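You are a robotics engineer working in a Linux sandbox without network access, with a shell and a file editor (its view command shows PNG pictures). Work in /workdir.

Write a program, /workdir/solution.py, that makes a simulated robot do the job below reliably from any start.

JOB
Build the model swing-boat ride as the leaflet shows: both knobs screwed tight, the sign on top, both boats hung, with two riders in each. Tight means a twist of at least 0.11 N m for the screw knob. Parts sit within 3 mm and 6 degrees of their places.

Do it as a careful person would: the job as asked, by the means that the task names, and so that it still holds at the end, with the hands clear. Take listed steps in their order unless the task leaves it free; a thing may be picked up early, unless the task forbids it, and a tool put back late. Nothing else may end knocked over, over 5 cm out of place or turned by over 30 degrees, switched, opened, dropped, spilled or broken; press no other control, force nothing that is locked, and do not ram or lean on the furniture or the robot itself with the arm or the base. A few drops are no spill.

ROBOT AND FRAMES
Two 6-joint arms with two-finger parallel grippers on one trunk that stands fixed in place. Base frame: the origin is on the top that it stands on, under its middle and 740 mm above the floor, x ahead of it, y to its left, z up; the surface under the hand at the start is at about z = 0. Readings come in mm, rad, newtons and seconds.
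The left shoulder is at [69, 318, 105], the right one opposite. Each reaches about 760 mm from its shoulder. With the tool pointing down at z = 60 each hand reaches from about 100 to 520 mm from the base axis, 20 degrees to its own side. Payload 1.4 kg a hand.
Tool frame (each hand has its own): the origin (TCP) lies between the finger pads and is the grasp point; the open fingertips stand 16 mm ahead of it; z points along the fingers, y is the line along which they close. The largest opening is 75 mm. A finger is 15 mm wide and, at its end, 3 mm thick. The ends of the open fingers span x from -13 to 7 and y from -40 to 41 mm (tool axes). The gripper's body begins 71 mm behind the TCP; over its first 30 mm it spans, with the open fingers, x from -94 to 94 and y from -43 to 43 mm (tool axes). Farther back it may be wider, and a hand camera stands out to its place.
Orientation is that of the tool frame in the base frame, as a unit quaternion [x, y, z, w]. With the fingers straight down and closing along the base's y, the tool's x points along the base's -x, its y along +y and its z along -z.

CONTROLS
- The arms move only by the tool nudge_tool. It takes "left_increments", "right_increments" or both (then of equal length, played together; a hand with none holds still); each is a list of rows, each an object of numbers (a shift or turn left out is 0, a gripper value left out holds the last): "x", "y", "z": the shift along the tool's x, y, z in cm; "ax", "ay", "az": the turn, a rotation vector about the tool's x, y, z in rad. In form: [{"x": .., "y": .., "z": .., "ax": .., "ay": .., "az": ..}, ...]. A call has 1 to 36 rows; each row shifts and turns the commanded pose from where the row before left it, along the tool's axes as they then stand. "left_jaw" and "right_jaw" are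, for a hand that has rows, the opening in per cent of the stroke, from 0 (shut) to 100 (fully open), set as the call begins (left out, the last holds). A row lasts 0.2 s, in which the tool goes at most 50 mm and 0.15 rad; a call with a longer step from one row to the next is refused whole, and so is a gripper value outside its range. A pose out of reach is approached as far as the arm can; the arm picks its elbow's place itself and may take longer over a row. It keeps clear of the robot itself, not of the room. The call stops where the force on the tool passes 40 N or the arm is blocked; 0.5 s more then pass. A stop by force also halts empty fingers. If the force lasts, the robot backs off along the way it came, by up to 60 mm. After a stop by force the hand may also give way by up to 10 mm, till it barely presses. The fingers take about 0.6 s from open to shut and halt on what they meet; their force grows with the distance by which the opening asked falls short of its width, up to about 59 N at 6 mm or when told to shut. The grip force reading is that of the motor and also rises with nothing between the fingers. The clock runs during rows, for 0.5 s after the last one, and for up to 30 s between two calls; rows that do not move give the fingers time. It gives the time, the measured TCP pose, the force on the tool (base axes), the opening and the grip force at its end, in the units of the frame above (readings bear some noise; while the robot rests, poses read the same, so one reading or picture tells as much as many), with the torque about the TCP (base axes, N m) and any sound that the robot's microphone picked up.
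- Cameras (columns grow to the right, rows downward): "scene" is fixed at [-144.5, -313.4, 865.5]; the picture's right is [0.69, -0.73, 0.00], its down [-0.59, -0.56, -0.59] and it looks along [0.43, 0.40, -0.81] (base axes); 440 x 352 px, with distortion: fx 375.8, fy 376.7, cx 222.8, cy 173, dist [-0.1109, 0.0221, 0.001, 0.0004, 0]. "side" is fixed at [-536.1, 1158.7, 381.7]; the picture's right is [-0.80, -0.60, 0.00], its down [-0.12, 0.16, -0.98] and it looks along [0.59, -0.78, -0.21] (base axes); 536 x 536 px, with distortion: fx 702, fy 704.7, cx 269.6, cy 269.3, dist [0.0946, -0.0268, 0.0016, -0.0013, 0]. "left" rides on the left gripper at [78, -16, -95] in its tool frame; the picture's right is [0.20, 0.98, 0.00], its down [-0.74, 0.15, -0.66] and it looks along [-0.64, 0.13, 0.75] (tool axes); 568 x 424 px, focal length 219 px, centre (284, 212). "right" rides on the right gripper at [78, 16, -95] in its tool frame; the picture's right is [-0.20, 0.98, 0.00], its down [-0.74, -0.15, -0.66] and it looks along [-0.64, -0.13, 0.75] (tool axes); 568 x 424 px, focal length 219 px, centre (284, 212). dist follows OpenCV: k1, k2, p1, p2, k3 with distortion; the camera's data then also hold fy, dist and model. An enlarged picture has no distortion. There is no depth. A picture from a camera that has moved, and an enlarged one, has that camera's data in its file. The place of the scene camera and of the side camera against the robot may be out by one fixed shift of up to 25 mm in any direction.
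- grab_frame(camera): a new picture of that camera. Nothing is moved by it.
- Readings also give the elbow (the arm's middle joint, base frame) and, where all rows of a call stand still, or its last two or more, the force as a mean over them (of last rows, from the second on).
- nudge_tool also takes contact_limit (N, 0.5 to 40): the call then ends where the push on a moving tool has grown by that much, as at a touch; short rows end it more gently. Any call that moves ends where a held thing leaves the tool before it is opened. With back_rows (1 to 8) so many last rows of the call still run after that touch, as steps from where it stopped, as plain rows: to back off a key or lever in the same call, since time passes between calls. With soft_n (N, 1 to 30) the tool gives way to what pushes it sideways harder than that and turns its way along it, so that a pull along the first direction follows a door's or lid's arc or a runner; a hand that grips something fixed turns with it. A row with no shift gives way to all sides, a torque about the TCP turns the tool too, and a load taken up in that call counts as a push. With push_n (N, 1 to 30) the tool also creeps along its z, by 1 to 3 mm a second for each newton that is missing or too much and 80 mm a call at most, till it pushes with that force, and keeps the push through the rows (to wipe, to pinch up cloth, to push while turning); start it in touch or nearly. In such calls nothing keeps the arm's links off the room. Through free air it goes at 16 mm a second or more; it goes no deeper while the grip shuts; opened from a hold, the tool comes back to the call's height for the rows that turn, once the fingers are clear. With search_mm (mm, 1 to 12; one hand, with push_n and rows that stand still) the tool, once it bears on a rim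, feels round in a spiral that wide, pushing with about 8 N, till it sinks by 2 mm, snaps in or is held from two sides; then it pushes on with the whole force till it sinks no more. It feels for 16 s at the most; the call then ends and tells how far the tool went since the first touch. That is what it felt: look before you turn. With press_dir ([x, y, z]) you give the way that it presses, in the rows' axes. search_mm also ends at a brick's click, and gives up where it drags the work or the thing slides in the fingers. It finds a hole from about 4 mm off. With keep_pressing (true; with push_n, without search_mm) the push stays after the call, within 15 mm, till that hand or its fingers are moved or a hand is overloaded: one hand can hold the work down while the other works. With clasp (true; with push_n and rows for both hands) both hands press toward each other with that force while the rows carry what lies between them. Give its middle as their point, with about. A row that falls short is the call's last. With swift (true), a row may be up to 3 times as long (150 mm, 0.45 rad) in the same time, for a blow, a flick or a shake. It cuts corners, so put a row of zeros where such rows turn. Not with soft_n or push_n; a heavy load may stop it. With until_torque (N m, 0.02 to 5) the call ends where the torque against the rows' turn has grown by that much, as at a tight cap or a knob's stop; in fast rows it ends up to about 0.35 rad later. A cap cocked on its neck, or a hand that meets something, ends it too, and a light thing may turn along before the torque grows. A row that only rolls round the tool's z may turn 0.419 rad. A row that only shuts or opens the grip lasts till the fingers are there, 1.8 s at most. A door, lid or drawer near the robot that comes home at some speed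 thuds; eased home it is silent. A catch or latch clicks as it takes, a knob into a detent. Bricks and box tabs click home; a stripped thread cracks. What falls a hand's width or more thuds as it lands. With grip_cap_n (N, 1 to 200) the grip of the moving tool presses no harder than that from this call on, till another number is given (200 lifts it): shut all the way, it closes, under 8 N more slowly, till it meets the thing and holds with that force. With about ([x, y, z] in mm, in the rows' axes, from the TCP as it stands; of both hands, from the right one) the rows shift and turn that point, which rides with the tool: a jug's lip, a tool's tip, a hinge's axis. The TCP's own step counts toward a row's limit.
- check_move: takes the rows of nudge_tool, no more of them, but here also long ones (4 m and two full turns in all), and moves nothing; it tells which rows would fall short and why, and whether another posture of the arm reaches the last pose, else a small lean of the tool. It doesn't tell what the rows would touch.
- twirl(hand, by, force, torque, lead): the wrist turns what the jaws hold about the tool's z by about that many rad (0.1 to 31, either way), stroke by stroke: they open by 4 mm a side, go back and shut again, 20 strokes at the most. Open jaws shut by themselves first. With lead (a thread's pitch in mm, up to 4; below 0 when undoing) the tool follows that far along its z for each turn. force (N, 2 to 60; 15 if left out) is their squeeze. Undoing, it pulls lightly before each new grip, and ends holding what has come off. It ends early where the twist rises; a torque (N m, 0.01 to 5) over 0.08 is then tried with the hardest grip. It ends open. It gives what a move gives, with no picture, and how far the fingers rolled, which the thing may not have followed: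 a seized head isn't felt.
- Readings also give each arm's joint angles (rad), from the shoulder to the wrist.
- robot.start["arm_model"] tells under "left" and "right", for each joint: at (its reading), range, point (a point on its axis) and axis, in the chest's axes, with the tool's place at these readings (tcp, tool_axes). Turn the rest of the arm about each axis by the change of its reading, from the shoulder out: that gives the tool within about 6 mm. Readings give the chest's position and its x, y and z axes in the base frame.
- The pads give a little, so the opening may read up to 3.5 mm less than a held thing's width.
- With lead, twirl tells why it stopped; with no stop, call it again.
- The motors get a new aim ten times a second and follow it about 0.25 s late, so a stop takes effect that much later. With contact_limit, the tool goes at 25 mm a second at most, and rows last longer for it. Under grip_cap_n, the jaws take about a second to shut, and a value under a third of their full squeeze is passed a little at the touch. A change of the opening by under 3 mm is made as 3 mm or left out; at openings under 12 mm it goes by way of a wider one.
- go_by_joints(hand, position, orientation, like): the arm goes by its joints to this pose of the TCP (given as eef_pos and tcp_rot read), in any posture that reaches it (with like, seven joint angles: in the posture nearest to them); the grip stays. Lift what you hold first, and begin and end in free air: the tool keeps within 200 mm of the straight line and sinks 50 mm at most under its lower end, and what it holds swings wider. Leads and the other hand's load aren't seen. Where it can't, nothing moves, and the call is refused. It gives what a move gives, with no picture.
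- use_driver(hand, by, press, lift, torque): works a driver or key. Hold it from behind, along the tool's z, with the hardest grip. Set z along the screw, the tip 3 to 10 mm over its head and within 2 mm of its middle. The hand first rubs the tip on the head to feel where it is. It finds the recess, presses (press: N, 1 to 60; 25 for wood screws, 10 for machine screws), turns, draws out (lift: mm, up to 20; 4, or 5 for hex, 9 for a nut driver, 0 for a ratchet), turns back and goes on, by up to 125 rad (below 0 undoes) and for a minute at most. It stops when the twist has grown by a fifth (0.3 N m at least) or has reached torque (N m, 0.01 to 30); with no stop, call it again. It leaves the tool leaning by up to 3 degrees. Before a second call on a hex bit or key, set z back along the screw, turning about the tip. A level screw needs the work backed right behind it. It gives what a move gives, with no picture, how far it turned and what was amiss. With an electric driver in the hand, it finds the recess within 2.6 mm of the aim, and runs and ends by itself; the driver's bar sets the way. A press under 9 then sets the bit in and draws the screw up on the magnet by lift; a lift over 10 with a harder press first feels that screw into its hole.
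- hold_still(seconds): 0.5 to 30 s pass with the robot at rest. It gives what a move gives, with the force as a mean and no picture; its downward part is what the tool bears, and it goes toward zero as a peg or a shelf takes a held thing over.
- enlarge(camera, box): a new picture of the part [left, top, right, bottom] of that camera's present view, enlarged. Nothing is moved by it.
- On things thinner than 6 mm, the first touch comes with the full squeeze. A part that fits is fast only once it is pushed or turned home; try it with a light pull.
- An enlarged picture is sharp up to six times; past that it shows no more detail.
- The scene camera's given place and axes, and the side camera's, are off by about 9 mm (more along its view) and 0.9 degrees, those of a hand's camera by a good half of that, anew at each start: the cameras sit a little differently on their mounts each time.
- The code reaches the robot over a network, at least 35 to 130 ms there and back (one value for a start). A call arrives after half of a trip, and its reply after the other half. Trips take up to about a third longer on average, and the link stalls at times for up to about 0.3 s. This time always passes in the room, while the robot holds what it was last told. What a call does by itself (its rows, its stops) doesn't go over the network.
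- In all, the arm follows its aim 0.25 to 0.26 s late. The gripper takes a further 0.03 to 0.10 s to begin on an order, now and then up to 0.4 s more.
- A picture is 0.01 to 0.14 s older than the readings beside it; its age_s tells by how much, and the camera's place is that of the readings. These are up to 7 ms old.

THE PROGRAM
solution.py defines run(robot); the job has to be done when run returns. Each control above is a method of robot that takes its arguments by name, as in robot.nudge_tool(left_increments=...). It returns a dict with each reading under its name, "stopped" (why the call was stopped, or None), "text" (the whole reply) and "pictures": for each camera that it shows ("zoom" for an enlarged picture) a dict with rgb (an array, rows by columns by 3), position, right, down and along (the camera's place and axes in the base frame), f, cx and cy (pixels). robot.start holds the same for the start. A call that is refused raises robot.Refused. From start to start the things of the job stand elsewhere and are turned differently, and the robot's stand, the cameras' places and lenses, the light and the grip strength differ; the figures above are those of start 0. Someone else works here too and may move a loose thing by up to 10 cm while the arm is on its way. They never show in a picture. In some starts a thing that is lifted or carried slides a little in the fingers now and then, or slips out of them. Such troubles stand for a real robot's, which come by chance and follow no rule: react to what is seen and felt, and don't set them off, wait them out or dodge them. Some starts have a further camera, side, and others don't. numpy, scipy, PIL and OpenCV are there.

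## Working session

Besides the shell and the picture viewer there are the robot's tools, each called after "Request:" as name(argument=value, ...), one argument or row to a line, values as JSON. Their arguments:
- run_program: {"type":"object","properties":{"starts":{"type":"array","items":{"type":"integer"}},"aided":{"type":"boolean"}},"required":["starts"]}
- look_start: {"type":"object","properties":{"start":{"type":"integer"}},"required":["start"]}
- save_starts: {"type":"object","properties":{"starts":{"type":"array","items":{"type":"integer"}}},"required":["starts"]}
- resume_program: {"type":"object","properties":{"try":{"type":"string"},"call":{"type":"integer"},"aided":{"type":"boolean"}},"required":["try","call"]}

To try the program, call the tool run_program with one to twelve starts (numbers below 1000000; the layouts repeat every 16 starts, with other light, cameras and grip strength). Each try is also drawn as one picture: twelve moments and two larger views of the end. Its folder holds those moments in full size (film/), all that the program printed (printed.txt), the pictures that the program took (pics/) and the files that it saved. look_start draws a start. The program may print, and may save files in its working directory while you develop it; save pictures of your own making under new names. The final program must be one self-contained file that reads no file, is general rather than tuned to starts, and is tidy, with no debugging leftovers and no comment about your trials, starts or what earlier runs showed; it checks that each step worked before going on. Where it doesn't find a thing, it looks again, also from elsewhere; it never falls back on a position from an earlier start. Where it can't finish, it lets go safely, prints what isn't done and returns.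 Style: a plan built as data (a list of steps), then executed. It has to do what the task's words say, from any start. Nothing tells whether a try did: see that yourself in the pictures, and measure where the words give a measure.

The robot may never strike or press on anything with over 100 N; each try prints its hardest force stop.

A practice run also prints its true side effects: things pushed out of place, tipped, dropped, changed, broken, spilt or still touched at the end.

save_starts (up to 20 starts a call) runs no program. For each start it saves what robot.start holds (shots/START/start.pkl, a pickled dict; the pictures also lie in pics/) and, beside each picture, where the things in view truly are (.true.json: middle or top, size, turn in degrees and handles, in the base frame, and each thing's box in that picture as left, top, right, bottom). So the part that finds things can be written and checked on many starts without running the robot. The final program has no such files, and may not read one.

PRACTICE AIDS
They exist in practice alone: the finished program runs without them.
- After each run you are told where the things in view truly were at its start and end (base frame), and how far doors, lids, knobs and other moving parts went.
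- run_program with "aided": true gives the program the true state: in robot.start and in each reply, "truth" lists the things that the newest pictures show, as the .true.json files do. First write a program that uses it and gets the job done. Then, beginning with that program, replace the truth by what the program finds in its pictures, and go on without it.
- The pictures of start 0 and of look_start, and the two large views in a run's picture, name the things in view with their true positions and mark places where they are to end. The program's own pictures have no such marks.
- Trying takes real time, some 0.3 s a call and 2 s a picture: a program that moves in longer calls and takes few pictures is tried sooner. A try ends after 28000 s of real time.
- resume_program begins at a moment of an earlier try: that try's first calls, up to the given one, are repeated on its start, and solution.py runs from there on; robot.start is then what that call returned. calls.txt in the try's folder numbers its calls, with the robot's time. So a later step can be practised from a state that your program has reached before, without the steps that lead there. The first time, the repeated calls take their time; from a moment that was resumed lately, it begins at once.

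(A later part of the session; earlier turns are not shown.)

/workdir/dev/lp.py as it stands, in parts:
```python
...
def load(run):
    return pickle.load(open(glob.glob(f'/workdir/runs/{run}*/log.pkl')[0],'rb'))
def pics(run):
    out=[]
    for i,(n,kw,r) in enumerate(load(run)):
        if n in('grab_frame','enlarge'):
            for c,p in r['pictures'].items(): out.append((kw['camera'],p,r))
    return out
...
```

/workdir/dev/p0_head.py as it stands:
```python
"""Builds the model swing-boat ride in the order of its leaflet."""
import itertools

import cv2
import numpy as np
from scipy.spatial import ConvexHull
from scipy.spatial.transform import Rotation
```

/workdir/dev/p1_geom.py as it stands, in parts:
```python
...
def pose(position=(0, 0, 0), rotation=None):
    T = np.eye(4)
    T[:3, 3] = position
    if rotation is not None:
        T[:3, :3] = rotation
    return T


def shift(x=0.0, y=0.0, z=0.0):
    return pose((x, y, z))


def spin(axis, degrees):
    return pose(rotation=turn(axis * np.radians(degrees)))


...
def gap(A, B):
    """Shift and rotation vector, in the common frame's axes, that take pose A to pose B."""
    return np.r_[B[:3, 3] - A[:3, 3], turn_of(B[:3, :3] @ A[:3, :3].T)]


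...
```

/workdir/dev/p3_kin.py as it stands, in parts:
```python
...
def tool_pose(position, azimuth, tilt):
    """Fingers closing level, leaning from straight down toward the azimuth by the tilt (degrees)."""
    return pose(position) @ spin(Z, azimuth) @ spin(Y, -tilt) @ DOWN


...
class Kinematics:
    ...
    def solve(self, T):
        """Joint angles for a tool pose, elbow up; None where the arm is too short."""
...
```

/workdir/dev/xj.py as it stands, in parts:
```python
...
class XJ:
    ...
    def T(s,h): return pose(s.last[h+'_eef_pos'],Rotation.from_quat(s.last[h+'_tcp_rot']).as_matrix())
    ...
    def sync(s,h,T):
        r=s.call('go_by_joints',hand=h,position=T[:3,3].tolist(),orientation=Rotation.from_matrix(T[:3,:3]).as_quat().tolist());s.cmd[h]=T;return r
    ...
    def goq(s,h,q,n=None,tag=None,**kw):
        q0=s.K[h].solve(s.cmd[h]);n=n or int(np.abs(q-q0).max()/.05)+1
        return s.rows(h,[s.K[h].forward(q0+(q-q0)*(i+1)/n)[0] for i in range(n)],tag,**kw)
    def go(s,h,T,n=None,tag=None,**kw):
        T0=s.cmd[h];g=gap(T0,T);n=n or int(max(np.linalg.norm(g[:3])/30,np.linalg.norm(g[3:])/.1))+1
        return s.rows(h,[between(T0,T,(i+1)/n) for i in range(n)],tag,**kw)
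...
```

```bash
cd /workdir; cat dev/xj.py dev/e4.py dev/shapes_dev.py dev/meas2.py dev/lp.py
```

```text
import pickle
np.set_printoptions(precision=2,suppress=True,linewidth=200)
class XJ:
    def __init__(s,robot):
        s.r=robot;s.last=robot.start;s.log=[('start',None,robot.start)];s.K={h:Kinematics(robot.start['arm_model'][h],robot.start['chest position']) for h in('left','right')};s.cmd={};s.rec=[]
    def call(s,name,**kw):
        r=getattr(s.r,name)(**kw)
        if 'left_eef_pos' in r: s.last=r
        s.log.append((name,kw,r))
        if r.get('stopped'): print('STOPPED',r['stopped'])
        for k in r:
            if 'reach' in k or 'sound' in k: print(k,r[k])
        return r
    def T(s,h): return pose(s.last[h+'_eef_pos'],Rotation.from_quat(s.last[h+'_tcp_rot']).as_matrix())
    def q(s,h): return s.K[h].solve(s.T(h))
    def sync(s,h,T):
        r=s.call('go_by_joints',hand=h,position=T[:3,3].tolist(),orientation=Rotation.from_matrix(T[:3,:3]).as_quat().tolist());s.cmd[h]=T;return r
    def rows(s,h,Ts,tag=None,**kw):
        rows=[]
        for T in Ts:
            E=inverse(s.cmd[h])@T;rows.append(dict(zip(('x','y','z','ax','ay','az'),np.r_[E[:3,3]/10,turn_of(E)].tolist())));s.cmd[h]=T
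        for i in range(0,len(rows),36): r=s.call('nudge_tool',**{h+'_increments':rows[i:i+36]},**kw)
        s.rec.append((tag,h,s.K[h].solve(s.cmd[h]),s.q(h),np.array(r[h+'_joint angles'])[JOINTS],s.T(h),r[h+'_contact_force'],r[h+'_torque']))
        return r
    def goq(s,h,q,n=None,tag=None,**kw):
        q0=s.K[h].solve(s.cmd[h]);n=n or int(np.abs(q-q0).max()/.05)+1
        return s.rows(h,[s.K[h].forward(q0+(q-q0)*(i+1)/n)[0] for i in range(n)],tag,**kw)
    def go(s,h,T,n=None,tag=None,**kw):
        T0=s.cmd[h];g=gap(T0,T);n=n or int(max(np.linalg.norm(g[:3])/30,np.linalg.norm(g[3:])/.1))+1
        return s.rows(h,[between(T0,T,(i+1)/n) for i in range(n)],tag,**kw)
    def pic(s,c): return s.call('grab_frame',camera=c)['pictures'][c]
    def zoom(s,c,box): return s.call('enlarge',camera=c,box=[int(b) for b in box])['pictures']['zoom']
    def save(s): pickle.dump(s.log,open('log.pkl','wb'));pickle.dump(s.rec,open('rec.pkl','wb'))
def run(robot):
    x=XJ(robot);rng=np.random.default_rng(1)
    tr=robot.start['truth'];G=lambda n:[np.array(t['centre']) for t in tr if t['name']==n]
    for h in('left','right'):
        T=x.T(h);x.sync(h,shift(0,0,45)@T)
        x.go(h,tool_pose((300,300 if h=='left' else -300,230),0,30)) if abs(T[1,3])<400 else (x.go(h,tool_pose((160,560,220),60,25)),x.go(h,tool_pose((300,300,230),0,30)))
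    for h,other in(('left','right'),('right','left')):
        K=x.K[h];home=x.cmd[h];n=0
        while n<(60 if h=='left' else 40):
            p=rng.uniform([150,0,100],[400,600,250]) if h=='left' else rng.uniform([150,-300,100],[400,200,250])
            az=np.degrees(np.arctan2(p[1]-K.points[0,1],p[0]-60))+rng.uniform(-100,100)
            T=tool_pose(p,az,rng.uniform(0,50))@spin(X,rng.uniform(-15,15));q=K.solve(T)
            if K.room(q)<.05: continue
            cam=T@pose((78,0,-95));look=T[:3,:3]@[-.35,0,.94]
            hit=cam[:3,3]-look*(cam[2,3]-20)/look[2]
            if look[2]>-.45 or not(150<hit[0]<430 and G('boat board')[0][1]-60<hit[1]<G('frame board')[0][1]+60): continue
            q0=K.solve(x.cmd[h]);ok=True
            pts=np.array([(a,b,c) for a,c in((7,16),(-94,-48),(7,-60),(95,-100),(-40,-20),(50,-110)) for b in(-65,0,65)])
            for t in np.linspace(0,1,25):
                P=apply(K.forward(q0+(q-q0)*t)[0],pts)
                if P[:,2].min()<80 or (P[:,0]>440+P[:,2]*.4).any() or np.hypot(P[:,0],P[:,1]).min()<110: ok=False
                for c in G('a-frame')+G('swing boat'):
                    if ((np.hypot(*(P[:,:2]-c[:2]).T)<75)&(P[:,2]<200)).any(): ok=False
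            if not ok: continue
            x.goq(h,q);x.pic(h);n+=1
        x.goq(h,K.solve(tool_pose((300,200 if h=='left' else -200,235),0,25)));x.goq(h,K.solve(tool_pose((280,G('ride base')[0][1] if h=='left' else -300,170),0,10)))
        for w in(100,55,15):
            x.call('nudge_tool',**{h+'_increments':[{}]*4,h+'_jaw':w});x.pic(h);x.zoom(h,[170,140,400,312])
        x.call('nudge_tool',**{h+'_increments':[{}]*4,h+'_jaw':100})
        x.goq(h,K.solve(tool_pose((200,480 if h=='left' else -400,250),50 if h=='left' else -40,35)))
    x.save()
G=dict(
 sl_x=100,sl_hx=6.3,sl_hy=30,
 a_t=6,a_w0=56.5,a_w1=52.5,a_h1=11,a_in1=40,a_h2=115,a_w2=15,a_in2=3,a_h3=137,a_w3=12,a_top=156,a_r=3,a_c0=58,a_c1=65,a_ct=4,a_z0=0,
 b_r=5.5,b_cx=21,b_cy=9,b_cz0=-7,b_cz1=7,b_ex0=88,b_ex1=112,b_ey=11,b_ez0=-6,b_ez1=6,b_c1=42.3,b_c2=61.6,b_ct=1,b_cr=8,b_sx=13,b_sy=3.6,b_hr=4,b_hx=100,
 o_t=15,o_y0=26.5,o_y1=40,o_z1=8,o_y2=47,o_z2=25,o_y3=38.5,o_z3=20,o_sy=25,o_sr=10,
 h_t=3,h_w=2.7,h_z1=50,h_z1b=48,h_yi=12,h_yo=17.5,h_z2=70,h_z2b=68,h_z3=102,h_zv=114,h_yv=12,h_yt=17,h_y4=12.5,h_z4=131,h_z5=135,
 k_r=12.7,k_r0=10,k_z0=3,k_z1=7,k_z2=20,k_z3=25,k_r3=9.5,k_top=28,k_rb=9,
 d_r=9,d_z1=20,d_rn=4,d_zn=24,
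 s_t=3,s_w=34,s_z0=2,s_z1=28,s_z2=34,s_z3=36,s_x2=17,
)
def shapes(g):
    globals().update(g)
    S={}
    S['base']=([box((-125,125),(-65,65),(0,22),'green')],[(0,oblong(sl_hx,sl_hy)+[s*sl_x,0],22) for s in(-1,1)])
    S['board']=([box((-120,120),(-140,140),(0,20),'wood')],[])
    S['frame']=([slab([(-a_w0,a_z0),(a_w0,a_z0),(a_w1,a_h1),(-a_w1,a_h1)],0,a_t,'red')]+
      [slab([(s*a_w1,a_h1),(s*a_in1,a_h1),(s*a_in2,a_h2),(s*a_w2,a_h2)],0,a_t,'red') for s in(-1,1)]+
      [slab([(-a_w2,a_h2),(a_w2,a_h2),(a_w3,a_h3),(-a_w3,a_h3)],0,a_t,'red'),lathe([(a_r,a_h3),(a_r,a_top-2),(1.5,a_top)],'brass',count=12),box((-a_ct,a_ct),(-26,26),(a_c0,a_c1),'yellow')],[])
    S['beam']=([box((-b_cx,b_cx),(-b_cy,b_cy),(b_cz0,b_cz1),'yellow')]+[box((s*b_ex0,s*b_ex1),(-b_ey,b_ey),(b_ez0,b_ez1),'yellow') for s in(-1,1)]+
      [lathe([(b_r,s*b_cx),(b_r,s*b_ex0)],'yellow',0) for s in(-1,1)]+[lathe([(b_cr,s*c-b_ct),(b_cr,s*c+b_ct)],'green',0) for s in(-1,1) for c in(b_c1,b_c2)],
      [(0,oblong(b_sx,b_sy),b_cz1),(1,circle(b_hr,16)+[-b_hx,0],b_ez1),(2,circle(b_hr,16)+[b_hx,0],b_ez1)])
    yd=o_y1+(o_y2-o_y1)*(o_z3-o_z1)/(o_z2-o_z1)
    S['boat']=([slab([(s*y,z) for s in(-1,1) for y,z in((o_y0,0),(o_y1,o_z1),(yd,o_z3))],0,o_t,'orange')]+
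      [slab([(s*o_y3,o_z3),(s*yd,o_z3),(s*o_y2,o_z2)],0,o_t,'orange') for s in(-1,1)]+
      [slab(o,0,h_t,'white') for o in([(-h_w,o_z3),(h_w,o_z3),(h_w,h_z1b),(-h_w,h_z1)],[(h_w,h_z1b),(-h_w,h_z1),(h_yi,h_z2),(h_yo,h_z2b)],[(h_yi,h_z2),(h_yo,h_z2b),(h_yo,h_z3),(h_yi,h_z3)],
         [(h_yo,h_z3),(h_yi,h_z3),(0,h_zv),(0,h_z5),(h_y4,h_z4)],[(-h_yt,h_z3),(-h_yv,h_z3),(0,h_zv),(0,h_z5),(-h_y4,h_z4)])],
      [(0,circle(o_sr)+[0,s*o_sy],o_z3) for s in(-1,1)])
    S['knob']=([lathe([(k_r0,k_z0),(k_r,k_z1),(k_r,k_z2),(k_r3,k_z3)],'blue'),lathe([(k_r3,k_z3),(k_r3*.55,k_z3+(k_top-k_z3)*.7),(1,k_top)],'yellow'),lathe([(k_rb,0),(k_rb,k_z0)],'brass')],[])
    S['doll']=([lathe([(d_r,0),(d_r,d_z1),(d_rn,d_zn)],'blue'),lathe([(4,24),(7,28),(7,33)],'skin'),lathe([(7.5,33),(7.5,36),(4,38.5),(1,39)],'dark')],[])
    S['sign']=([slab([(s*x,z) for s in(-1,1) for x,z in((s_w,s_z0),(s_w,s_z1),(s_x2,s_z2))]+[(0,s_z3)],1,s_t,'white')],[])
    return S
exec(open('/workdir/dev/meas.py').read()); exec(open('/workdir/dev/p2_vision.py').read()); exec(open('/workdir/dev/shapes_dev.py').read())
import json,os,pickle,glob
_init=Solid.__init__
def init2(s,points,colour): _init(s,points,colour); s.raw=np.asarray(points,float)
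Solid.__init__=init2
def build(g): return {k:Shape(*v) for k,v in shapes(g).items()}
def layout(FB,BB):
    L=[('board',FB),('board',BB)]
    L+=[('frame',FB@shift(x,75,20)) for x in(-30,70)]+[('knob',FB@shift(x,-40,20)) for x in(-30,70)]+[('beam',FB@shift(0,-110,34))]
    L+=[('boat',BB@shift(x,70,20)) for x in(-70,30)]+[('doll',BB@shift(x,-100,20)) for x in(-85,-30,25,80)]+[('sign',BB@shift(0,-35,20))]
    return L
def overlay(pic,scene,targets=None,scale=1):
    im=cv2.resize((pic.rgb*255).astype(np.uint8),None,fx=scale,fy=scale,interpolation=cv2.INTER_CUBIC)
    for k,(sh,T) in enumerate(scene):
        if targets is not None and k not in targets: continue
        i,n=outline(pic,sh,T,scene,600)
        for q in (pic.project(apply(T,sh.points[i]))+.5)*scale-.5: cv2.circle(im,tuple((q*16).round().astype(int).tolist()),12,(0,255,255) if sh.solids[0].colour!='green' else (255,0,255),-1,cv2.LINE_AA,4)
    return im
def measure(pic,sh,T,scene,reach):
    i,n=outline(pic,sh,T,scene)
    if len(i)<3: return None
    px=pic.project(apply(T,sh.points[i]))
    col=np.array([s.colour for s in sh.solids])[sh.owner[i]]
    o,c=find_edges(pic,px,n,col,sh.rim[i],reach)
    k=c>.25
    return i[k],n[k],px[k]+o[k,None]*n[k],c[k],len(i)
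def fitcam(pics,T,world,targets,reaches=(40,25,15,8,4,3),prior=(.1,.1,.1,20,20,20)):
    th=np.zeros(6)
    for R in reaches:
        C=inverse(T@small(th)); scene=[(s,C@W) for s,W in world]
        M=[(p,k,measure(p,*scene[k],scene,R)) for p in pics for k in targets]
        M=[m for m in M if m[2] is not None]
        def res(t):
            C=inverse(T@small(t))
            return np.concatenate([np.sum((p.project(apply(C@world[k][1],world[k][0].points[m[0]]))-m[2])*m[1],1)*m[3] for p,k,m in M]+[t*prior])
        r=least_squares(res,th,loss='cauchy',f_scale=max(R/5,.5),x_scale=[1,1,1,.005,.005,.005]); th=r.x
    return T@small(th),np.median(abs(r.fun)),len(r.fun)
import sys,pickle,glob
import numpy as np
from PIL import Image, ImageDraw
def load(run):
    return pickle.load(open(glob.glob(f'/workdir/runs/{run}*/log.pkl')[0],'rb'))
def pics(run):
    out=[]
    for i,(n,kw,r) in enumerate(load(run)):
        if n in('grab_frame','enlarge'):
            for c,p in r['pictures'].items(): out.append((kw['camera'],p,r))
    return out
def grid(ims,cols,scale=1,labels=None,out='/tmp/m.png'):
    ims=[Image.fromarray(np.ascontiguousarray(i)) for i in ims]
    ims=[i.resize((int(i.width*scale),int(i.height*scale)),Image.LANCZOS) for i in ims]
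    w=max(i.width for i in ims);h=max(i.height for i in ims)
    W=Image.new('RGB',(w*cols,h*((len(ims)+cols-1)//cols)))
    for k,i in enumerate(ims):
        W.paste(i,((k%cols)*w,(k//cols)*h))
        if labels is not None: ImageDraw.Draw(W).text(((k%cols)*w+3,(k//cols)*h+3),str(labels[k]),fill=(255,0,255))
    W.save(out)
if __name__=='__main__':
    P=pics(sys.argv[1]); idx=[int(a) for a in sys.argv[4:]]
    print(len(P))
    grid([P[i][1]['rgb'] for i in idx],int(sys.argv[2]),float(sys.argv[3]),idx)
```

```bash
cd /workdir; cat dev/meas.py; python3 -c "
import pickle
d=pickle.load(open('/tmp/b1.pkl','rb'))
print(type(d))
g=d[0] if isinstance(d,(list,tuple)) else d.get('g',d)
print({k:round(float(v),2) for k,v in g.items()})
"; ls start0/pics pics; python3 -c "
import json;print(json.dumps(json.load(open('/workdir/shots/0/pics/000_scene.true.json')))[:3000])"; python3 -c "import numba" ; which gcc cc g++ clang
```

```text
import sys; sys.path.insert(0,'/workdir/dev')
exec(open('/workdir/dev/p0_head.py').read()); exec(open('/workdir/dev/p1_geom.py').read())
import lp
from scipy.optimize import least_squares
np.set_printoptions(precision=2,suppress=True,linewidth=200)
def camT(p): return pose(p['position'],Rotation.from_matrix(np.c_[p['right'],p['down'],p['along']]).as_matrix())
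def prj(p,T,P):
    q=apply(inverse(T),P); return q[...,:2]/q[...,2:]*p['f']+[p['cx'],p['cy']]
def rectify(p,T,O,U,V,ur,vr,s=6,step=10):
    u=np.arange(ur[0],ur[1],1/s);v=np.arange(vr[1],vr[0],-1/s)
    P=np.array(O,float)+u[None,:,None]*np.array(U)+v[:,None,None]*np.array(V)
    m=(prj(p,T,P)-.5).astype(np.float32)
    im=cv2.remap(p['rgb'],m[...,0],m[...,1],cv2.INTER_CUBIC); ov=im.copy()
    for a in range(int(np.ceil(ur[0]/step))*step,int(ur[1]),step):
        c=int(round((a-ur[0])*s)); cv2.line(ov,(c,0),(c,im.shape[0]),(0,255,255),1); cv2.putText(im,str(a),(c+2,12),0,.4,(255,0,255),1);cv2.putText(ov,str(a),(c+2,12),0,.4,(255,0,255),1)
    for a in range(int(np.ceil(vr[0]/step))*step,int(vr[1]),step):
        c=int(round((vr[1]-a)*s)); cv2.line(ov,(0,c),(im.shape[1],c),(0,255,255),1); cv2.putText(im,str(a),(2,c-2),0,.4,(255,0,255),1);cv2.putText(ov,str(a),(2,c-2),0,.4,(255,0,255),1)
    return cv2.addWeighted(im,.6,ov,.4,0)
def back(p,T,uv,O,N):
    d=T[:3,:3]@np.r_[(np.array(uv,float)-[p['cx'],p['cy']])/p['f'],1]
    return T[:3,3]+d*((np.array(O)-T[:3,3])@N)/(d@N)
pics:

start0/pics:
000_left.json
000_left.png
000_right.json
000_right.png
000_scene.json
000_scene.png
000_side.json
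000_side.png
{"time_s": 0.0, "things": [{"name": "ride base", "centre": [338.0, 174.0, 11.0], "size": [250.0, 130.0, 22.0], "yaw": -79.0, "tilt": 0, "foot_top_z": [0.0, 22.0], "box": [164, 122, 260, 192]}, {"name": "a-frame", "centre": [374.0, 496.0, 91.0], "size": [12.0, 113.0, 170.0], "yaw": -100.0, "tilt": 0, "foot_top_z": [6.0, 176.0], "box": [134, 54, 164, 102]}, {"name": "a-frame", "centre": [357.0, 398.0, 91.0], "size": [12.0, 113.0, 170.0], "yaw": -100.0, "tilt": 0, "foot_top_z": [6.0, 176.0], "box": [148, 72, 181, 120]}, {"name": "cross beam", "centre": [187.0, 499.0, 34.0], "size": [224.0, 22.0, 16.0], "yaw": -100.0, "tilt": 0, "foot_top_z": [26.0, 42.0], "box": [87, 98, 122, 146]}, {"name": "swing boat", "centre": [389.0, -34.0, 88.0], "size": [30.0, 94.0, 135.0], "yaw": -85.0, "tilt": 0, "foot_top_z": [20.0, 155.0], "box": [265, 149, 295, 195]}, {"name": "swing boat", "centre": [398.0, -134.0, 88.0], "size": [30.0, 94.0, 135.0], "yaw": -85.0, "tilt": 0, "foot_top_z": [20.0, 155.0], "box": [297, 170, 327, 216]}, {"name": "rider doll", "centre": [218.0, -35.0, 39.0], "size": [18.0, 18.0, 39.0], "yaw": -85.0, "tilt": 0, "foot_top_z": [20.0, 59.0], "box": [234, 215, 241, 227]}, {"name": "rider doll", "centre": [223.0, -90.0, 39.0], "size": [18.0, 18.0, 39.0], "yaw": -85.0, "tilt": 0, "foot_top_z": [20.0, 59.0], "box": [252, 227, 259, 239]}, {"name": "rider doll", "centre": [228.0, -145.0, 39.0], "size": [18.0, 18.0, 39.0], "yaw": -85.0, "tilt": 0, "foot_top_z": [20.0, 59.0], "box": [270, 240, 278, 252]}, {"name": "rider doll", "centre": [234.0, -199.0, 39.0], "size": [18.0, 18.0, 39.0], "yaw": -85.0, "tilt": 0, "foot_top_z": [20.0, 59.0], "box": [289, 253, 298, 265]}, {"name": "ride sign", "centre": [291.0, -114.0, 33.0], "size": [68.0, 6.0, 47.0], "yaw": -85.0,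 "tilt": 0, "foot_top_z": [9.0, 56.0], "box": [268, 211, 293, 232]}, {"name": "screw knob", "centre": [261.0, 516.0, 34.0], "size": [26.0, 26.0, 28.0], "yaw": -100.0, "tilt": 0, "foot_top_z": [20.0, 48.0], "box": [113, 101, 122, 111]}, {"name": "screw knob", "centre": [244.0, 418.0, 34.0], "size": [26.0, 26.0, 28.0], "yaw": -100.0, "tilt": 0, "foot_top_z": [20.0, 48.0], "box": [127, 119, 137, 130]}, {"name": "frame board", "centre": [295.0, 480.0, 14.0], "size": [240.0, 280.0, 28.0], "yaw": -100.0, "tilt": 0, "foot_top_z": [0.0, 28.0], "box": [91, 73, 191, 157]}, {"name": "boat board", "centre": [326.0, -111.0, 10.0], "size": [240.0, 280.0, 20.0], "yaw": -85.0, "tilt": 0, "foot_top_z": [0.0, 20.0], "box": [217, 159, 350, 287]}]}Traceback (most recent call last):
  File "<string>", line 3, in <module>
    d=pickle.load(open('/tmp/b1.pkl','rb'))
AttributeError: Can't get attribute 'Picture' on <module '__main__' (<class '_frozen_importlib.BuiltinImporter'>)>
Traceback (most recent call last):
  File "<string>", line 1, in <module>
    import numba
ModuleNotFoundError: No module named 'numba'
which: no gcc in (/usr/local/sbin:/usr/local/bin:/usr/sbin:/usr/bin:/sbin:/bin)
which: no cc in (/usr/local/sbin:/usr/local/bin:/usr/sbin:/usr/bin:/sbin:/bin)
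which: no g++ in (/usr/local/sbin:/usr/local/bin:/usr/sbin:/usr/bin:/sbin:/bin)
which: no clang in (/usr/local/sbin:/usr/local/bin:/usr/sbin:/usr/bin:/sbin:/bin)
```

View /workdir/start0/pics/000_scene.png

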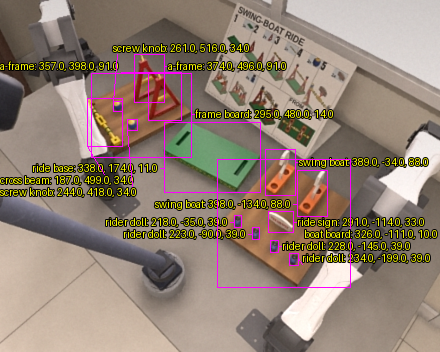

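```bash
cd /workdir/dev; python3 - <<'E'
exec(open('meas2.py').read())
d=pickle.load(open('/tmp/b1.pkl','rb'))
print(type(d),len(d))
for e in (d if isinstance(d,(list,tuple)) else d.values()):
    if isinstance(e,dict) and 'sl_x' in e: print({k:round(float(v),2) for k,v in e.items()})
P=lp.pics('005');print(len(P),[ (i,c,p['rgb'].shape[:2]) for i,(c,p,r) in enumerate(P)][:80])
P=lp.pics('004');print(len(P))
E
cat e2.py | head -50; cat k1.py | head -80
```

```text
<class 'tuple'> 3
{'sl_x': 100.16, 'sl_hx': 6.34, 'sl_hy': 30.51, 'a_t': 5.72, 'a_w0': 56.25, 'a_w1': 51.96, 'a_h1': 11.73, 'a_in1': 40.54, 'a_h2': 112.08, 'a_w2': 14.27, 'a_in2': 2.85, 'a_h3': 135.03, 'a_w3': 11.79, 'a_top': 156.0, 'a_r': 3.0, 'a_c0': 56.4, 'a_c1': 64.11, 'a_ct': 3.65, 'a_z0': -0.2, 'b_r': 5.06, 'b_cx': 19.94, 'b_cy': 9.02, 'b_cz0': -5.97, 'b_cz1': 5.65, 'b_ex0': 88.31, 'b_ex1': 112.05, 'b_ey': 11.0, 'b_ez0': -6.1, 'b_ez1': 6.01, 'b_c1': 41.27, 'b_c2': 59.31, 'b_ct': 0.87, 'b_cr': 7.78, 'b_sx': 12.59, 'b_sy': 3.58, 'b_hr': 3.66, 'b_hx': 100.08, 'o_t': 14.79, 'o_y0': 28.19, 'o_y1': 43.92, 'o_z1': 8.94, 'o_y2': 51.85, 'o_z2': 28.46, 'o_y3': 43.0, 'o_z3': 21.59, 'o_sy': 29.12, 'o_sr': 9.49, 'h_t': 3.75, 'h_w': 3.04, 'h_z1': 51.2, 'h_z1b': 48.74, 'h_yi': 12.04, 'h_yo': 18.17, 'h_z2': 70.94, 'h_z2b': 68.99, 'h_z3': 103.54, 'h_zv': 117.24, 'h_yv': 9.55, 'h_yt': 17.87, 'h_y4': 12.14, 'h_z4': 131.35, 'h_z5': 135.4, 'k_r': 13.11, 'k_r0': 12.89, 'k_z0': 6.69, 'k_z1': 11.4, 'k_z2': 20.3, 'k_z3': 24.77, 'k_r3': 10.1, 'k_top': 28.44, 'k_rb': 9.0, 'd_r': 8.79, 'd_z1': 19.4, 'd_rn': 3.6, 'd_zn': 23.49, 's_t': 2.93, 's_w': 34.01, 's_z0': 0.21, 's_z1': 25.95, 's_z2': 32.91, 's_z3': 36.04, 's_x2': 17.91}
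34 [(0, 'right', (424, 568)), (1, 'right', (424, 568)), (2, 'right', (424, 568)), (3, 'right', (424, 568)), (4, 'right', (424, 568)), (5, 'right', (424, 568)), (6, 'right', (424, 568)), (7, 'right', (424, 568)), (8, 'right', (424, 568)), (9, 'right', (424, 568)), (10, 'right', (424, 568)), (11, 'right', (424, 568)), (12, 'right', (424, 568)), (13, 'left', (424, 568)), (14, 'left', (424, 568)), (15, 'left', (424, 568)), (16, 'left', (424, 568)), (17, 'left', (424, 568)), (18, 'left', (424, 568)), (19, 'left', (424, 568)), (20, 'left', (424, 568)), (21, 'left', (424, 568)), (22, 'left', (424, 568)), (23, 'left', (424, 568)), (24, 'left', (424, 568)), (25, 'left', (424, 568)), (26, 'right', (424, 568)), (27, 'right', (424, 568)), (28, 'right', (424, 568)), (29, 'right', (424, 568)), (30, 'left', (424, 568)), (31, 'right', (424, 568)), (32, 'right', (424, 568)), (33, 'right', (424, 568))]
37
def run(robot):
    x=X(robot)
    h='right'
    x.move(h,np.array([350,-260,110.]),ori(50,20))
    x.move(h,np.array([330,-200,60.]),ori(85,40))
    p=x.pic(h); x.zoomat(h,(350,-45,88),230,p); x.zoomat(h,(350,-45,130),110,p);x.zoomat(h,(350,-45,35),130,p)
    x.move(h,np.array([330,-200,130.]),ori(85,40))
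    p=x.pic(h); x.zoomat(h,(350,-45,88),230,p); x.zoomat(h,(350,-45,130),110,p)
    x.move(h,np.array([200,-200,60.]),ori(85,35))
    p=x.pic(h); x.zoomat(h,(180,-95,39),90,p); x.zoomat(h,(245,-15,39),110,p)
    x.move(h,np.array([200,-200,140.]),ori(60,35))
    x.move(h,np.array([230,-60,130.]),ori(10,5))
    p=x.pic(h); x.zoomat(h,(245,-15,39),110,p); x.zoomat(h,(350,-45,88),230,p);
    h='left'
    x.move(h,np.array([330,300,130.]),ori(30,10))
    x.move(h,np.array([320,330,70.]),ori(90,35))
    p=x.pic(h); x.zoomat(h,(334,490,91),280,p); x.zoomat(h,(334,490,150),110,p); x.zoomat(h,(334,490,40),150,p); x.zoomat(h,(219,484,34),70,p)
    x.move(h,np.array([280,330,140.]),ori(60,20))
    x.move(h,np.array([200,420,130.]),ori(60,5))
    x.move(h,np.array([170,520,100.]),ori(85,0))
    p=x.pic(h); x.zoomat(h,(146,550,34),150,p); x.zoomat(h,(150,460,34),90,p); x.zoomat(h,(146,550,34),70,p)
    x.move(h,np.array([205,550,130.]),ori(10,0))
    p=x.pic(h); x.zoomat(h,(146,550,34),280,p); x.zoomat(h,(146,550,34),120,p);x.zoomat(h,(150,470,34),120,p)
    x.move(h,np.array([200,420,130.]),ori(30,5))
    x.move(h,np.array([300,250,130.]),ori(0,0))
    x.move('right',np.array([200,-100,200.]),ori(50,35))
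    x.move('right',np.array([290,0,230.]),ori(90,50))
    p=x.pic('right'); x.zoomat('right',(300,250,200),350,p)
    x.jaw('left',0);x.zoomat('right',(300,250,200),350,p); x.zoomat('right',(300,250,160),160,p); x.pic('left')
    x.move(h,np.array([300,250,130.]),ori(0,0,90))
    x.zoomat('right',(300,250,200),350,p); x.zoomat('right',(300,250,160),160,p)
    x.jaw('left',100);x.zoomat('right',(300,250,200),350,p)
    x.save()
exec(open('/workdir/dev/bundle.py').read())
from kin import Kin
g,cams,objs=pickle.load(open('/tmp/b1.pkl','rb'));S=build(g)
log=lp.load('004');K=Kin(log[0][2]['arm_model']['left'])
W=[(S[o['name']],o['T']) for o in objs]
gs=groups('004');E=None;D=[]
print([k for k in gs[0]['r']])
last=None;rs=[]
for n,kw,r in log:
    if 'left_eef_pos' in r: last=r
    if n=='grab_frame': rs.append(last)
for c,r in zip(gs,rs):
    T=c['Tn']@(E if E is not None else np.eye(4))
    T,m,n=fitcam(c['pics'],T,W,range(15),(30,20,15,10,8,6,4,3,2) if E is None else (12,8,6,4,3,2))
    if E is None: E=inverse(c['Tn'])@T
    q=np.array(r['left_joint angles']);p,R=K.fk(q);Tr=pose(r['left_eef_pos'],Rotation.from_quat(r['left_tcp_rot']).as_matrix())
    D.append((c['Tn'],T,q,Tr,r['left_contact_force'],r['left_torque']))
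    e=gap(c['Tn']@E,T)
    print(c['ids'],'fk-read',p-r['left_eef_pos'],'cam in tool',(inverse(Tr)@c['Tn'])[:3,3],'err',e[:3],np.degrees(e[3:]),round(m,2))
pickle.dump(D,open('/tmp/k1.pkl','wb'))
```

```bash
cd /workdir/dev; python3 - <<'E'
s=open('e4.py').read()
a=s.index("        T=x.T(h);x.sync");b=s.index("    for h,other")
s=s[:a]+"""        T=x.T(h);x.cmd[h]=T;az=np.degrees(np.arctan2(T[1,3]-x.K[h].points[0,1],T[0,3]-60))
        x.go(h,shift(0,0,20)@T);x.go(h,pose(T[:3,3]+[0,0,130])@spin(Z,az)@spin(Y,-35)@spin(Z,-az)@pose(rotation=T[:3,:3]))
        P=tool_pose((300,300 if h=='left' else -300,240),0,35);x.goq(h,x.K[h].solve(P));print(gap(x.T(h),P));x.sync(h,P);print(gap(x.T(h),P))
"""+s[b:]
s=s.replace("tool_pose((300,200 if h=='left' else -200,235),0,25)","tool_pose((300,200 if h=='left' else -200,235),0,32)").replace("170),0,10)","170),0,15)").replace("x.goq(h,K.solve(tool_pose((200,480 if h=='left' else -400,250),50 if h=='left' else -40,35)))","x.goq(h,K.solve(tool_pose((280,280 if h=='left' else -300,250),0,35)));x.goq(h,K.solve(tool_pose((200,480 if h=='left' else -400,250),50 if h=='left' else -40,35)))")
open('e4.py','w').write(s)
E
cat p0_head.py p1_geom.py p3_kin.py xj.py e4.py > ../solution.py; cat e4.py | head -12
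```

```text
def run(robot):
    x=XJ(robot);rng=np.random.default_rng(1)
    tr=robot.start['truth'];G=lambda n:[np.array(t['centre']) for t in tr if t['name']==n]
    for h in('left','right'):
        T=x.T(h);x.cmd[h]=T;az=np.degrees(np.arctan2(T[1,3]-x.K[h].points[0,1],T[0,3]-60))
        x.go(h,shift(0,0,20)@T);x.go(h,pose(T[:3,3]+[0,0,130])@spin(Z,az)@spin(Y,-35)@spin(Z,-az)@pose(rotation=T[:3,:3]))
        P=tool_pose((300,300 if h=='left' else -300,240),0,35);x.goq(h,x.K[h].solve(P));print(gap(x.T(h),P));x.sync(h,P);print(gap(x.T(h),P))
    for h,other in(('left','right'),('right','left')):
        K=x.K[h];home=x.cmd[h];n=0
        while n<(60 if h=='left' else 40):
            p=rng.uniform([150,0,100],[400,600,250]) if h=='left' else rng.uniform([150,-300,100],[400,200,250])
            az=np.degrees(np.arctan2(p[1]-K.points[0,1],p[0]-60))+rng.uniform(-100,100)
```

Request:
run_program(
  starts=[1,8,12],
  aided=true,
)

```text
start 1: the program ran to its end; ended at 534 s after 243 calls; force stops 0; side effects: none; picture: runs/008_start1/film.png
truly, at the start (base frame, mm): ride base middle [274.0, 270.0, 11.0], turned -81.0 degrees; a-frame middle [329.0, 589.0, 91.0], turned -87.0 degrees; a-frame middle [334.0, 490.0, 91.0], turned -87.0 degrees; cross beam middle [146.0, 550.0, 34.0], turned -87.0 degrees; swing boat middle [350.0, 55.0, 88.0], turned -90.0 degrees; swing boat middle [350.0, -45.0, 88.0], turned -90.0 degrees; rider doll middle [180.0, 70.0, 39.0], turned -90.0 degrees; rider doll middle [180.0, 15.0, 39.0], turned -90.0 degrees; rider doll middle [180.0, -40.0, 39.0], turned -90.0 degrees; rider doll middle [180.0, -95.0, 39.0], turned -90.0 degrees; ride sign middle [245.0, -15.0, 33.0], turned -90.0 degrees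; screw knob middle [214.0, 584.0, 34.0], turned -87.0 degrees; screw knob middle [219.0, 484.0, 34.0], turned -87.0 degrees; swing-boat ride leaflet middle [545.0, 254.0, 133.0], turned -91.0 degrees; frame board middle [256.0, 556.0, 14.0], turned -87.0 degrees; boat board middle [280.0, -15.0, 10.0], turned -90.0 degrees
truly, at the end (base frame, mm): ride base middle [274.0, 270.0, 11.0], turned -81.0 degrees; a-frame middle [329.0, 589.0, 91.0], turned -87.0 degrees; a-frame middle [334.0, 490.0, 91.0], turned -87.0 degrees; cross beam middle [146.0, 550.0, 34.0], turned -87.0 degrees; swing boat middle [350.0, 55.0, 88.0], turned -90.0 degrees; swing boat middle [350.0, -45.0, 88.0], turned -90.0 degrees; rider doll middle [180.0, 15.0, 39.0], turned -90.0 degrees; rider doll middle [180.0, -40.0, 39.0], turned -90.0 degrees; rider doll middle [180.0, -95.0, 39.0], turned -90.0 degrees; ride sign middle [245.0, -15.0, 33.0], turned -90.0 degrees; screw knob middle [214.0, 584.0, 34.0], turned -87.0 degrees; screw knob middle [219.0, 484.0, 34.0], turned -87.0 degrees; frame board middle [256.0, 556.0, 14.0], turned -87.0 degrees
[-2.1   0.8  -3.    0.01  0.   -0.01]
[-1.8   0.7  -1.8   0.01  0.   -0.  ]
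[-4.6  -2.2  -1.9  -0.01  0.01 -0.  ]
[-4.6  -2.1  -1.8  -0.01  0.01 -0.  ]
left hand out of reach, approached as far as the arm can row 6 (row 6: the arm would meet the robot's body; short by 9.0 mm and 0.035 rad)
left hand out of reach, approached as far as the arm can row 17 (row 17: joint 4 at its end (1 is at the shoulder); short by 5.0 mm and 0.035 rad)

start 8: the program ran to its end; ended at 514 s after 244 calls; force stops 0; side effects: none; picture: runs/008_start8/film.png
truly, at the start (base frame, mm): ride base middle [229.0, 178.0, 11.0], turned -91.0 degrees; a-frame middle [345.0, 497.0, 91.0], turned -99.0 degrees; a-frame middle [328.0, 398.0, 91.0], turned -99.0 degrees; cross beam middle [157.0, 497.0, 34.0], turned -99.0 degrees; swing boat middle [345.0, -23.0, 88.0], turned -88.0 degrees; swing boat middle [348.0, -123.0, 88.0], turned -88.0 degrees; rider doll middle [175.0, -13.0, 39.0], turned -88.0 degrees; rider doll middle [177.0, -68.0, 39.0], turned -88.0 degrees; rider doll middle [178.0, -123.0, 39.0], turned -88.0 degrees; rider doll middle [180.0, -178.0, 39.0], turned -88.0 degrees; ride sign middle [242.0, -96.0, 33.0], turned -88.0 degrees; screw knob middle [231.0, 515.0, 34.0], turned -99.0 degrees; screw knob middle [215.0, 417.0, 34.0], turned -99.0 degrees; swing-boat ride leaflet middle [556.0, 150.0, 133.0], turned -92.0 degrees; frame board middle [266.0, 479.0, 14.0], turned -99.0 degrees; boat board middle [277.0, -95.0, 10.0], turned -88.0 degrees
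truly, at the end (base frame, mm): ride base middle [229.0, 178.0, 11.0], turned -91.0 degrees; a-frame middle [345.0, 497.0, 91.0], turned -99.0 degrees; a-frame middle [328.0, 398.0, 91.0], turned -99.0 degrees; cross beam middle [157.0, 497.0, 34.0], turned -99.0 degrees; swing boat middle [345.0, -23.0, 88.0], turned -88.0 degrees; swing boat middle [348.0, -123.0, 88.0], turned -88.0 degrees; rider doll middle [175.0, -13.0, 39.0], turned -88.0 degrees; rider doll middle [177.0, -68.0, 39.0], turned -88.0 degrees; rider doll middle [178.0, -123.0, 39.0], turned -88.0 degrees; rider doll middle [180.0, -178.0, 39.0], turned -88.0 degrees; ride sign middle [242.0, -96.0, 33.0], turned -88.0 degrees; screw knob middle [231.0, 515.0, 34.0], turned -99.0 degrees; screw knob middle [215.0, 417.0, 34.0], turned -99.0 degrees; frame board middle [266.0, 479.0, 14.0], turned -99.0 degrees; boat board middle [277.0, -95.0, 10.0], turned -88.0 degrees
[-4.2   1.6  -2.6   0.01  0.01  0.  ]
[-3.9   1.3  -2.2   0.01  0.01  0.  ]
[-4.2  -1.5  -2.4  -0.01  0.01 -0.  ]
[-4.3  -1.4  -2.3  -0.01  0.01 -0.  ]
left hand out of reach, approached as far as the arm can row 22 (row 22: the arm would meet the robot's body; short by 4.0 mm and 0.035 rad)
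left hand out of reach, approached as far as the arm can row 16 (row 16: joint 4 at its end (1 is at the shoulder); short by 7.0 mm and 0.07 rad)
left hand out of reach, approached as far as the arm can row 33 (row 33: joint 4 at its end (1 is at the shoulder); short by 5.0 mm and 0.07 rad)
left hand out of reach, approached as far as the arm can row 3 (row 3: joint 4 at its end (1 is at the shoulder); short by 5.0 mm and 0.052 rad)
left hand out of reach, approached as far as the arm can row 9 (row 9: joint 4 at its end (1 is at the shoulder); short by 11.0 mm and 0.035 rad)
right hand out of reach, approached as far as the arm can row 16 (row 16: the arm would meet the robot's body; short by 3.0 mm and 0.035 rad)

start 12: the program ran to its end; ended at 516 s after 242 calls; force stops 0; side effects: none; picture: runs/008_start12/film.png
truly, at the start (base frame, mm): ride base middle [329.0, 139.0, 11.0], turned -96.0 degrees; a-frame middle [392.0, 474.0, 91.0], turned -81.0 degrees; a-frame middle [406.0, 376.0, 91.0], turned -81.0 degrees; cross beam middle [213.0, 417.0, 34.0], turned -81.0 degrees; swing boat middle [397.0, -86.0, 88.0], turned -89.0 degrees; swing boat middle [399.0, -186.0, 88.0], turned -89.0 degrees; rider doll middle [227.0, -75.0, 39.0], turned -89.0 degrees; rider doll middle [228.0, -130.0, 39.0], turned -89.0 degrees; rider doll middle [229.0, -185.0, 39.0], turned -89.0 degrees; rider doll middle [231.0, -240.0, 39.0], turned -89.0 degrees; ride sign middle [294.0, -158.0, 33.0], turned -89.0 degrees; screw knob middle [278.0, 457.0, 34.0], turned -81.0 degrees; screw knob middle [293.0, 359.0, 34.0], turned -81.0 degrees; boat board middle [329.0, -158.0, 10.0], turned -89.0 degrees; frame board middle [322.0, 434.0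, 14.0], turned -81.0 degrees; swing-boat ride leaflet middle [598.0, 91.0, 133.0], turned -92.0 degrees
truly, at the end (base frame, mm): ride base middle [329.0, 139.0, 11.0], turned -96.0 degrees; a-frame middle [392.0, 474.0, 91.0], turned -81.0 degrees; a-frame middle [406.0, 376.0, 91.0], turned -81.0 degrees; cross beam middle [213.0, 417.0, 34.0], turned -81.0 degrees; swing boat middle [397.0, -86.0, 88.0], turned -89.0 degrees; swing boat middle [399.0, -186.0, 88.0], turned -89.0 degrees; rider doll middle [227.0, -75.0, 39.0], turned -89.0 degrees; rider doll middle [228.0, -130.0, 39.0], turned -89.0 degrees; rider doll middle [229.0, -185.0, 39.0], turned -89.0 degrees; rider doll middle [231.0, -240.0, 39.0], turned -89.0 degrees; ride sign middle [294.0, -158.0, 33.0], turned -89.0 degrees; screw knob middle [278.0, 457.0, 34.0], turned -81.0 degrees; screw knob middle [293.0, 359.0, 34.0], turned -81.0 degrees; frame board middle [322.0, 434.0, 14.0], turned -81.0 degrees; boat board middle [329.0, -158.0, 10.0], turned -89.0 degrees
[-0.3  -2.9   0.1  -0.01 -0.01 -0.  ]
[-0.3  -2.7   0.1  -0.01 -0.01 -0.  ]
[-3.9   0.9  -2.1  -0.01  0.01  0.  ]
[-3.5  0.1 -1.  -0.   0.  -0. ]
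left hand out of reach, approached as far as the arm can row 20 (row 20: the arm would meet the robot's body; short by 7.0 mm and 0.052 rad)
left hand out of reach, approached as far as the arm can row 21 (row 21: joint 4 at its end (1 is at the shoulder); short by 8.0 mm and 0.017 rad)
left hand out of reach, approached as far as the arm can row 18 (row 18: joint 4 at its end (1 is at the shoulder); short by 8.0 mm and 0.07 rad)
left hand out of reach, approached as far as the arm can row 9 (row 9: joint 4 at its end (1 is at the shoulder); short by 8.0 mm and 0.07 rad)
```

```bash
cd /workdir/dev; python3 - <<'E'
exec(open('meas2.py').read());exec(open('p3_kin.py').read())
for run in('008_start12',):
    log=lp.load(run);rec=pickle.load(open(f'../runs/{run}/rec.pkl','rb'))
    print(np.degrees(np.array(log[0][2]['arm_model']['left']['range'])).round(1).tolist())
    k=0
    N=[r for n,kw,r in log if n=='nudge_tool']
    idx=[i for i,r in enumerate(N) if any('reach' in k for k in r)]
    print(idx,len(N),len(rec))
    for t in rec[:70]:
        print(t[1][0],np.degrees(t[2]).round(0),np.degrees(t[3]-t[2]).round(1),t[5][:3,3].round(0))
E
```

```text
[[-148.0, 173.0], [-88.0, 118.0], [0.0, 0.0], [2.0, 175.0], [-88.0, 88.0], [2.0, 178.0], [-118.0, 118.0]]
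[32, 46, 48, 53] 128 114
l [-55.   3.  97.  80.  91. -55.] [ 0.1 -0.   0.6 -0.5 -0.1  0.1] [178. 534. 143.]
l [-51. -22.  99.  69.  98. -53.] [-0.3  0.6 -0.5  0.5 -0.5 -0.4] [178. 535. 254.]
l [  0. -24. 100.  68.  90.  -0.] [-0.4  0.5 -0.4  0.4  0.3 -0.5] [300. 303. 240.]
r [ 1. 27. 68. 87. 89.  1.] [-0.  -0.6  0.4 -0.4  0.   0.1] [ 398. -295.  143.]
r [ 0. -2. 80. 68. 89.  1.] [-0.1  0.6 -0.4  0.6  0.1  0.1] [ 398. -296.  249.]
r [  0. -24. 100.  68.  90.   0.] [-0.5  0.6 -0.7 -0.3 -0.4 -0.1] [ 304. -301.  242.]
l [-42.  -3. 102.  74.  92.  -7.] [ 0.4 -0.7 -0.5 -0.5 -0.2  0.5] [237. 474. 150.]
l [ 23. -43. 130.  72. 101.  62.] [ 0.2  0.2 -0.5  0.6 -0.1 -0.1] [196. 235. 136.]
l [ 40. -35. 120.  63.  65. -30.] [-0.2 -0.2  0.8  0.2  0.2  0.5] [180. 136. 180.]
l [ 51. -10.  96.  85.  77.   3.] [-0.  -0.6  0.8 -0.9 -0.3 -0.3] [158. 112. 200.]
l [  5. -26. 125.  81. 108.  52.] [ 0.6  0.4 -0.6  0.6 -0.3 -0. ] [188. 304. 123.]
l [ 52. -23. 123.  58.  75.  -3.] [ 0.1 -0.2  0.6  0.2  0.7  0.8] [160. 108. 126.]
l [ 41. -28. 127.  72. 102.  26.] [ 0.7  0.6 -0.7 -0.3 -0.1  0. ] [181. 212. 116.]
l [-13. -31. 113.  77.  87.  -3.] [ 1.2  0.1  0.9 -0.6  0.9  1.2] [220. 329. 180.]
l [ 62.   1.  88.  78.  88. -83.] [-0.1 -0.4  0.6 -0.6 -0.1  0.6] [241.  36. 196.]
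l [ 47. -25. 113.  68.  90.   4.] [ 0.6  0.4 -0.4  0.4 -0.2 -0.4] [197. 144. 174.]
l [ 25. -32. 121.  84. 117.  47.] [ 0.6  0.4 -0.7 -0.2 -0.5 -0.1] [196. 287. 158.]
l [ 11. -38. 120.  78.  92.  21.] [ 1.1  0.5 -0.   0.5  0.9  1.2] [189. 265. 165.]
l [ 16. -24. 116.  85. 107.  34.] [-0.1 -0.4  0.7 -0.5 -0.5 -0.1] [198. 285. 156.]
l [ 16. -24.  97.  84.  65. -66.] [0.5 0.  0.8 0.2 0.8 1.1] [248. 212. 241.]
l [  8.  -5. 100.  73. 100.  41.] [ 0.6 -0.6 -0.4  0.7 -0.2 -0.3] [318. 261. 166.]
l [ 50. -44. 134.  71. 115.  31.] [ 0.1  0.2 -0.5  0.6 -0.3  0.8] [175. 235. 122.]
l [ 56. -18. 115.  65.  78.  -2.] [ 0.  -0.3  0.8  0.2  0.4  0.8] [153. 102. 144.]
l [ 55. -19. 117.  84. 112.  61.] [ 0.9  0.7 -0.7 -0.3 -0.3  0.3] [171. 182. 139.]
l [ 17. -26. 108.  75.  64. -43.] [1.2 0.3 0.7 0.1 1.  1.3] [239. 195. 202.]
l [ 14. -45. 120.  76.  81. -17.] [ 1.1  0.7 -0.8 -0.5  0.   0.2] [188. 251. 184.]
l [ 51.  -1.  95.  65. 105.  13.] [-0.  -0.2  0.6  0.6 -0.5 -0.1] [276.  80. 176.]
l [ 18.   5.  81.  82.  77. -55.] [ 0.8 -0.5  0.5 -0.6  0.6  1. ] [354. 199. 204.]
l [ 45.   2.  87.  75.  64. -35.] [-0.1  1.  -0.7  0.7  0.5 -0.3] [240.  50. 195.]
l [ 27.  11.  92.  65.  60. -51.] [ 0.5 -0.2 -0.6  0.5  0.5  0.8] [338.  94. 133.]
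l [-28. -55. 142.  62.  60. -23.] [10.1 10.9 -8.4  0.7  0.6 -4.9] [225. 285. 136.]
l [  1. -51. 128.  72.  88.   4.] [  2.3   9.1  -7.1   0.3  -4.2 -10.2] [205. 279. 173.]
l [ 21. -31. 108.  72.  67. -40.] [ 3.8  7.8 -8.9  7.1 -2.7 -8.7] [234. 172. 234.]
l [ 16.  -5. 104.  65.  71. -76.] [ 7.9  5.6 -9.1  8.  -0.7 -5.1] [341. 156. 164.]
l [ 56.   3. 100.  59.  84. -51.] [ 6.7  0.3 -4.4  6.5 -2.7 -5.9] [219.  10. 153.]
l [-25. -19. 107.  83.  98.  17.] [ 12.1   9.4 -12.1   3.2   1.4  -2. ] [257. 363. 202.]
l [ -6. -44. 133.  57. 112.  22.] [ 6.3  8.2 -8.  -0.6 -2.3 -6.6] [266. 342. 161.]
l [38.  3. 98. 70. 95. 38.] [ 7.1  2.4 -5.7  4.7  0.2 -6. ] [259.  87. 150.]
l [ 64. -17. 105.  81.  94.  -9.] [ 2.9  2.  -5.8  5.  -2.3 -9. ] [154. 134. 202.]
l [-15. -37. 126.  60.  73. -13.] [ 8.7  9.3 -9.9  4.  -0.2 -5.4] [275. 288. 177.]
l [ 40.   4. 106.  48. 114.  67.] [ 7.   1.  -4.1  4.  -2.8 -6. ] [330.  51. 126.]
l [ 37.   2. 107.  65.  90.  47.] [ 7.2  2.6 -5.6  5.3  0.1 -5.6] [235.  87. 118.]
l [ 40. -10. 106.  52.  61. -39.] [ 6.3  4.8 -7.2  9.8 -2.3 -6.2] [233.  34. 189.]
l [ 49. -16. 116.  55.  61. -37.] [ 4.8  3.5 -7.   9.8 -2.8 -8.4] [163.  55. 168.]
l [ -9. -19. 115.  83.  65. -77.] [11.1  8.1 -9.4  3.9  1.1 -3. ] [262. 266. 163.]
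l [ 18. -23. 108.  69.  81. -48.] [ 7.3  7.6 -8.3  5.3 -2.2 -6.4] [292. 195. 208.]
l [ 30.  10.  97.  81.  59. -99.] [ 7.9  2.5 -7.1  6.4  3.  -2. ] [269.  85. 130.]
l [ 16. -39. 124.  78.  85. -65.] [ 7.4  5.6 -8.1  4.   0.9 -4.7] [218. 261. 177.]
l [ 18.  11.  86.  66.  62. -54.] [ 8.9  3.9 -9.9  8.5  2.5 -3. ] [373.  97. 177.]
l [ 26. -35. 120.  78.  81.  -6.] [ 6.1  5.1 -7.7  3.4  0.5 -5.4] [175. 209. 183.]
l [-60. -11. 112.  69.  80. -10.] [14.1  2.5 -9.2  4.9  2.5  2.7] [234. 460. 164.]
l [-49.   8.  87.  84.  77. -30.] [11.   0.7 -8.   3.   2.2  4.6] [292. 465. 190.]
l [ -1. -47. 129.  69.  97.  23.] [12.4  6.2 -6.1  0.3  5.   2.8] [222. 284. 168.]
l [ 40.  30.  62.  80.  86. -37.] [  6.1   7.1 -12.7   6.7   3.1  -0.8] [361.  15. 145.]
l [ 49.  -3. 106.  75. 125.  88.] [ 5.1  5.7 -6.7  2.7  2.2 -2.9] [278. 108. 142.]
l [-28. -30. 126.  73.  88.  68.] [14.2  3.8 -7.   1.6  4.8  6.5] [254. 312. 154.]
l [ 44.   6.  92.  78. 105.   0.] [ 5.9  4.9 -6.9  3.   2.6 -0.7] [286. 112. 164.]
l [ 14.   4.  90.  78.  72. -69.] [ 8.8  6.7 -9.4  4.1  4.   1.2] [361. 174. 176.]
l [ 13. -13. 105.  76. 113.  97.] [ 8.9  6.3 -8.6  3.4  3.3  0.6] [337. 225. 189.]
l [  7. -13.  99.  76.  67. -25.] [10.   6.  -7.6  2.5  4.6  2.4] [297. 189. 210.]
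l [ 28.   2.  95.  58.  74. -23.] [ 7.3  5.4 -8.6  5.   2.8 -0.6] [344.  78. 173.]
l [34. 15. 86. 72. 77. -6.] [ 6.5  5.6 -9.5  5.   2.8 -1.5] [307.  57. 140.]
l [  6. -25. 120.  83. 106.  87.] [10.2  6.4 -8.1  2.1  3.1  2.4] [246. 258. 156.]
l [ 38. -30. 125.  74. 131.  69.] [ 5.4  5.8 -6.2  0.6  2.3 -2.1] [255. 235. 161.]
l [ 62.  -8.  98.  64.  79. -35.] [ 4.5  4.9 -5.3  4.1  1.4 -2.5] [182.  14. 193.]
l [ 35.   1.  92.  84.  72. -69.] [ 7.2  5.2 -7.4  2.9  3.8  0.2] [273. 108. 176.]
l [ 28. -16.  95.  72. 104.  24.] [ 8.7  7.2 -8.5  3.3  3.2 -0.8] [304. 160. 246.]
l [36. -2. 96. 74. 99. 35.] [ 6.5  5.  -8.3  2.9  3.6 -1.2] [284. 109. 185.]
l [  7. -26.  99.  73.  94.   6.] [11.6  6.7 -8.2  2.4  5.6  1.9] [296. 243. 268.]
l [-53. -25.  98.  72.  88.  -2.] [16.2  2.5 -7.6  2.5  7.1  6.2] [242. 451. 279.]
```

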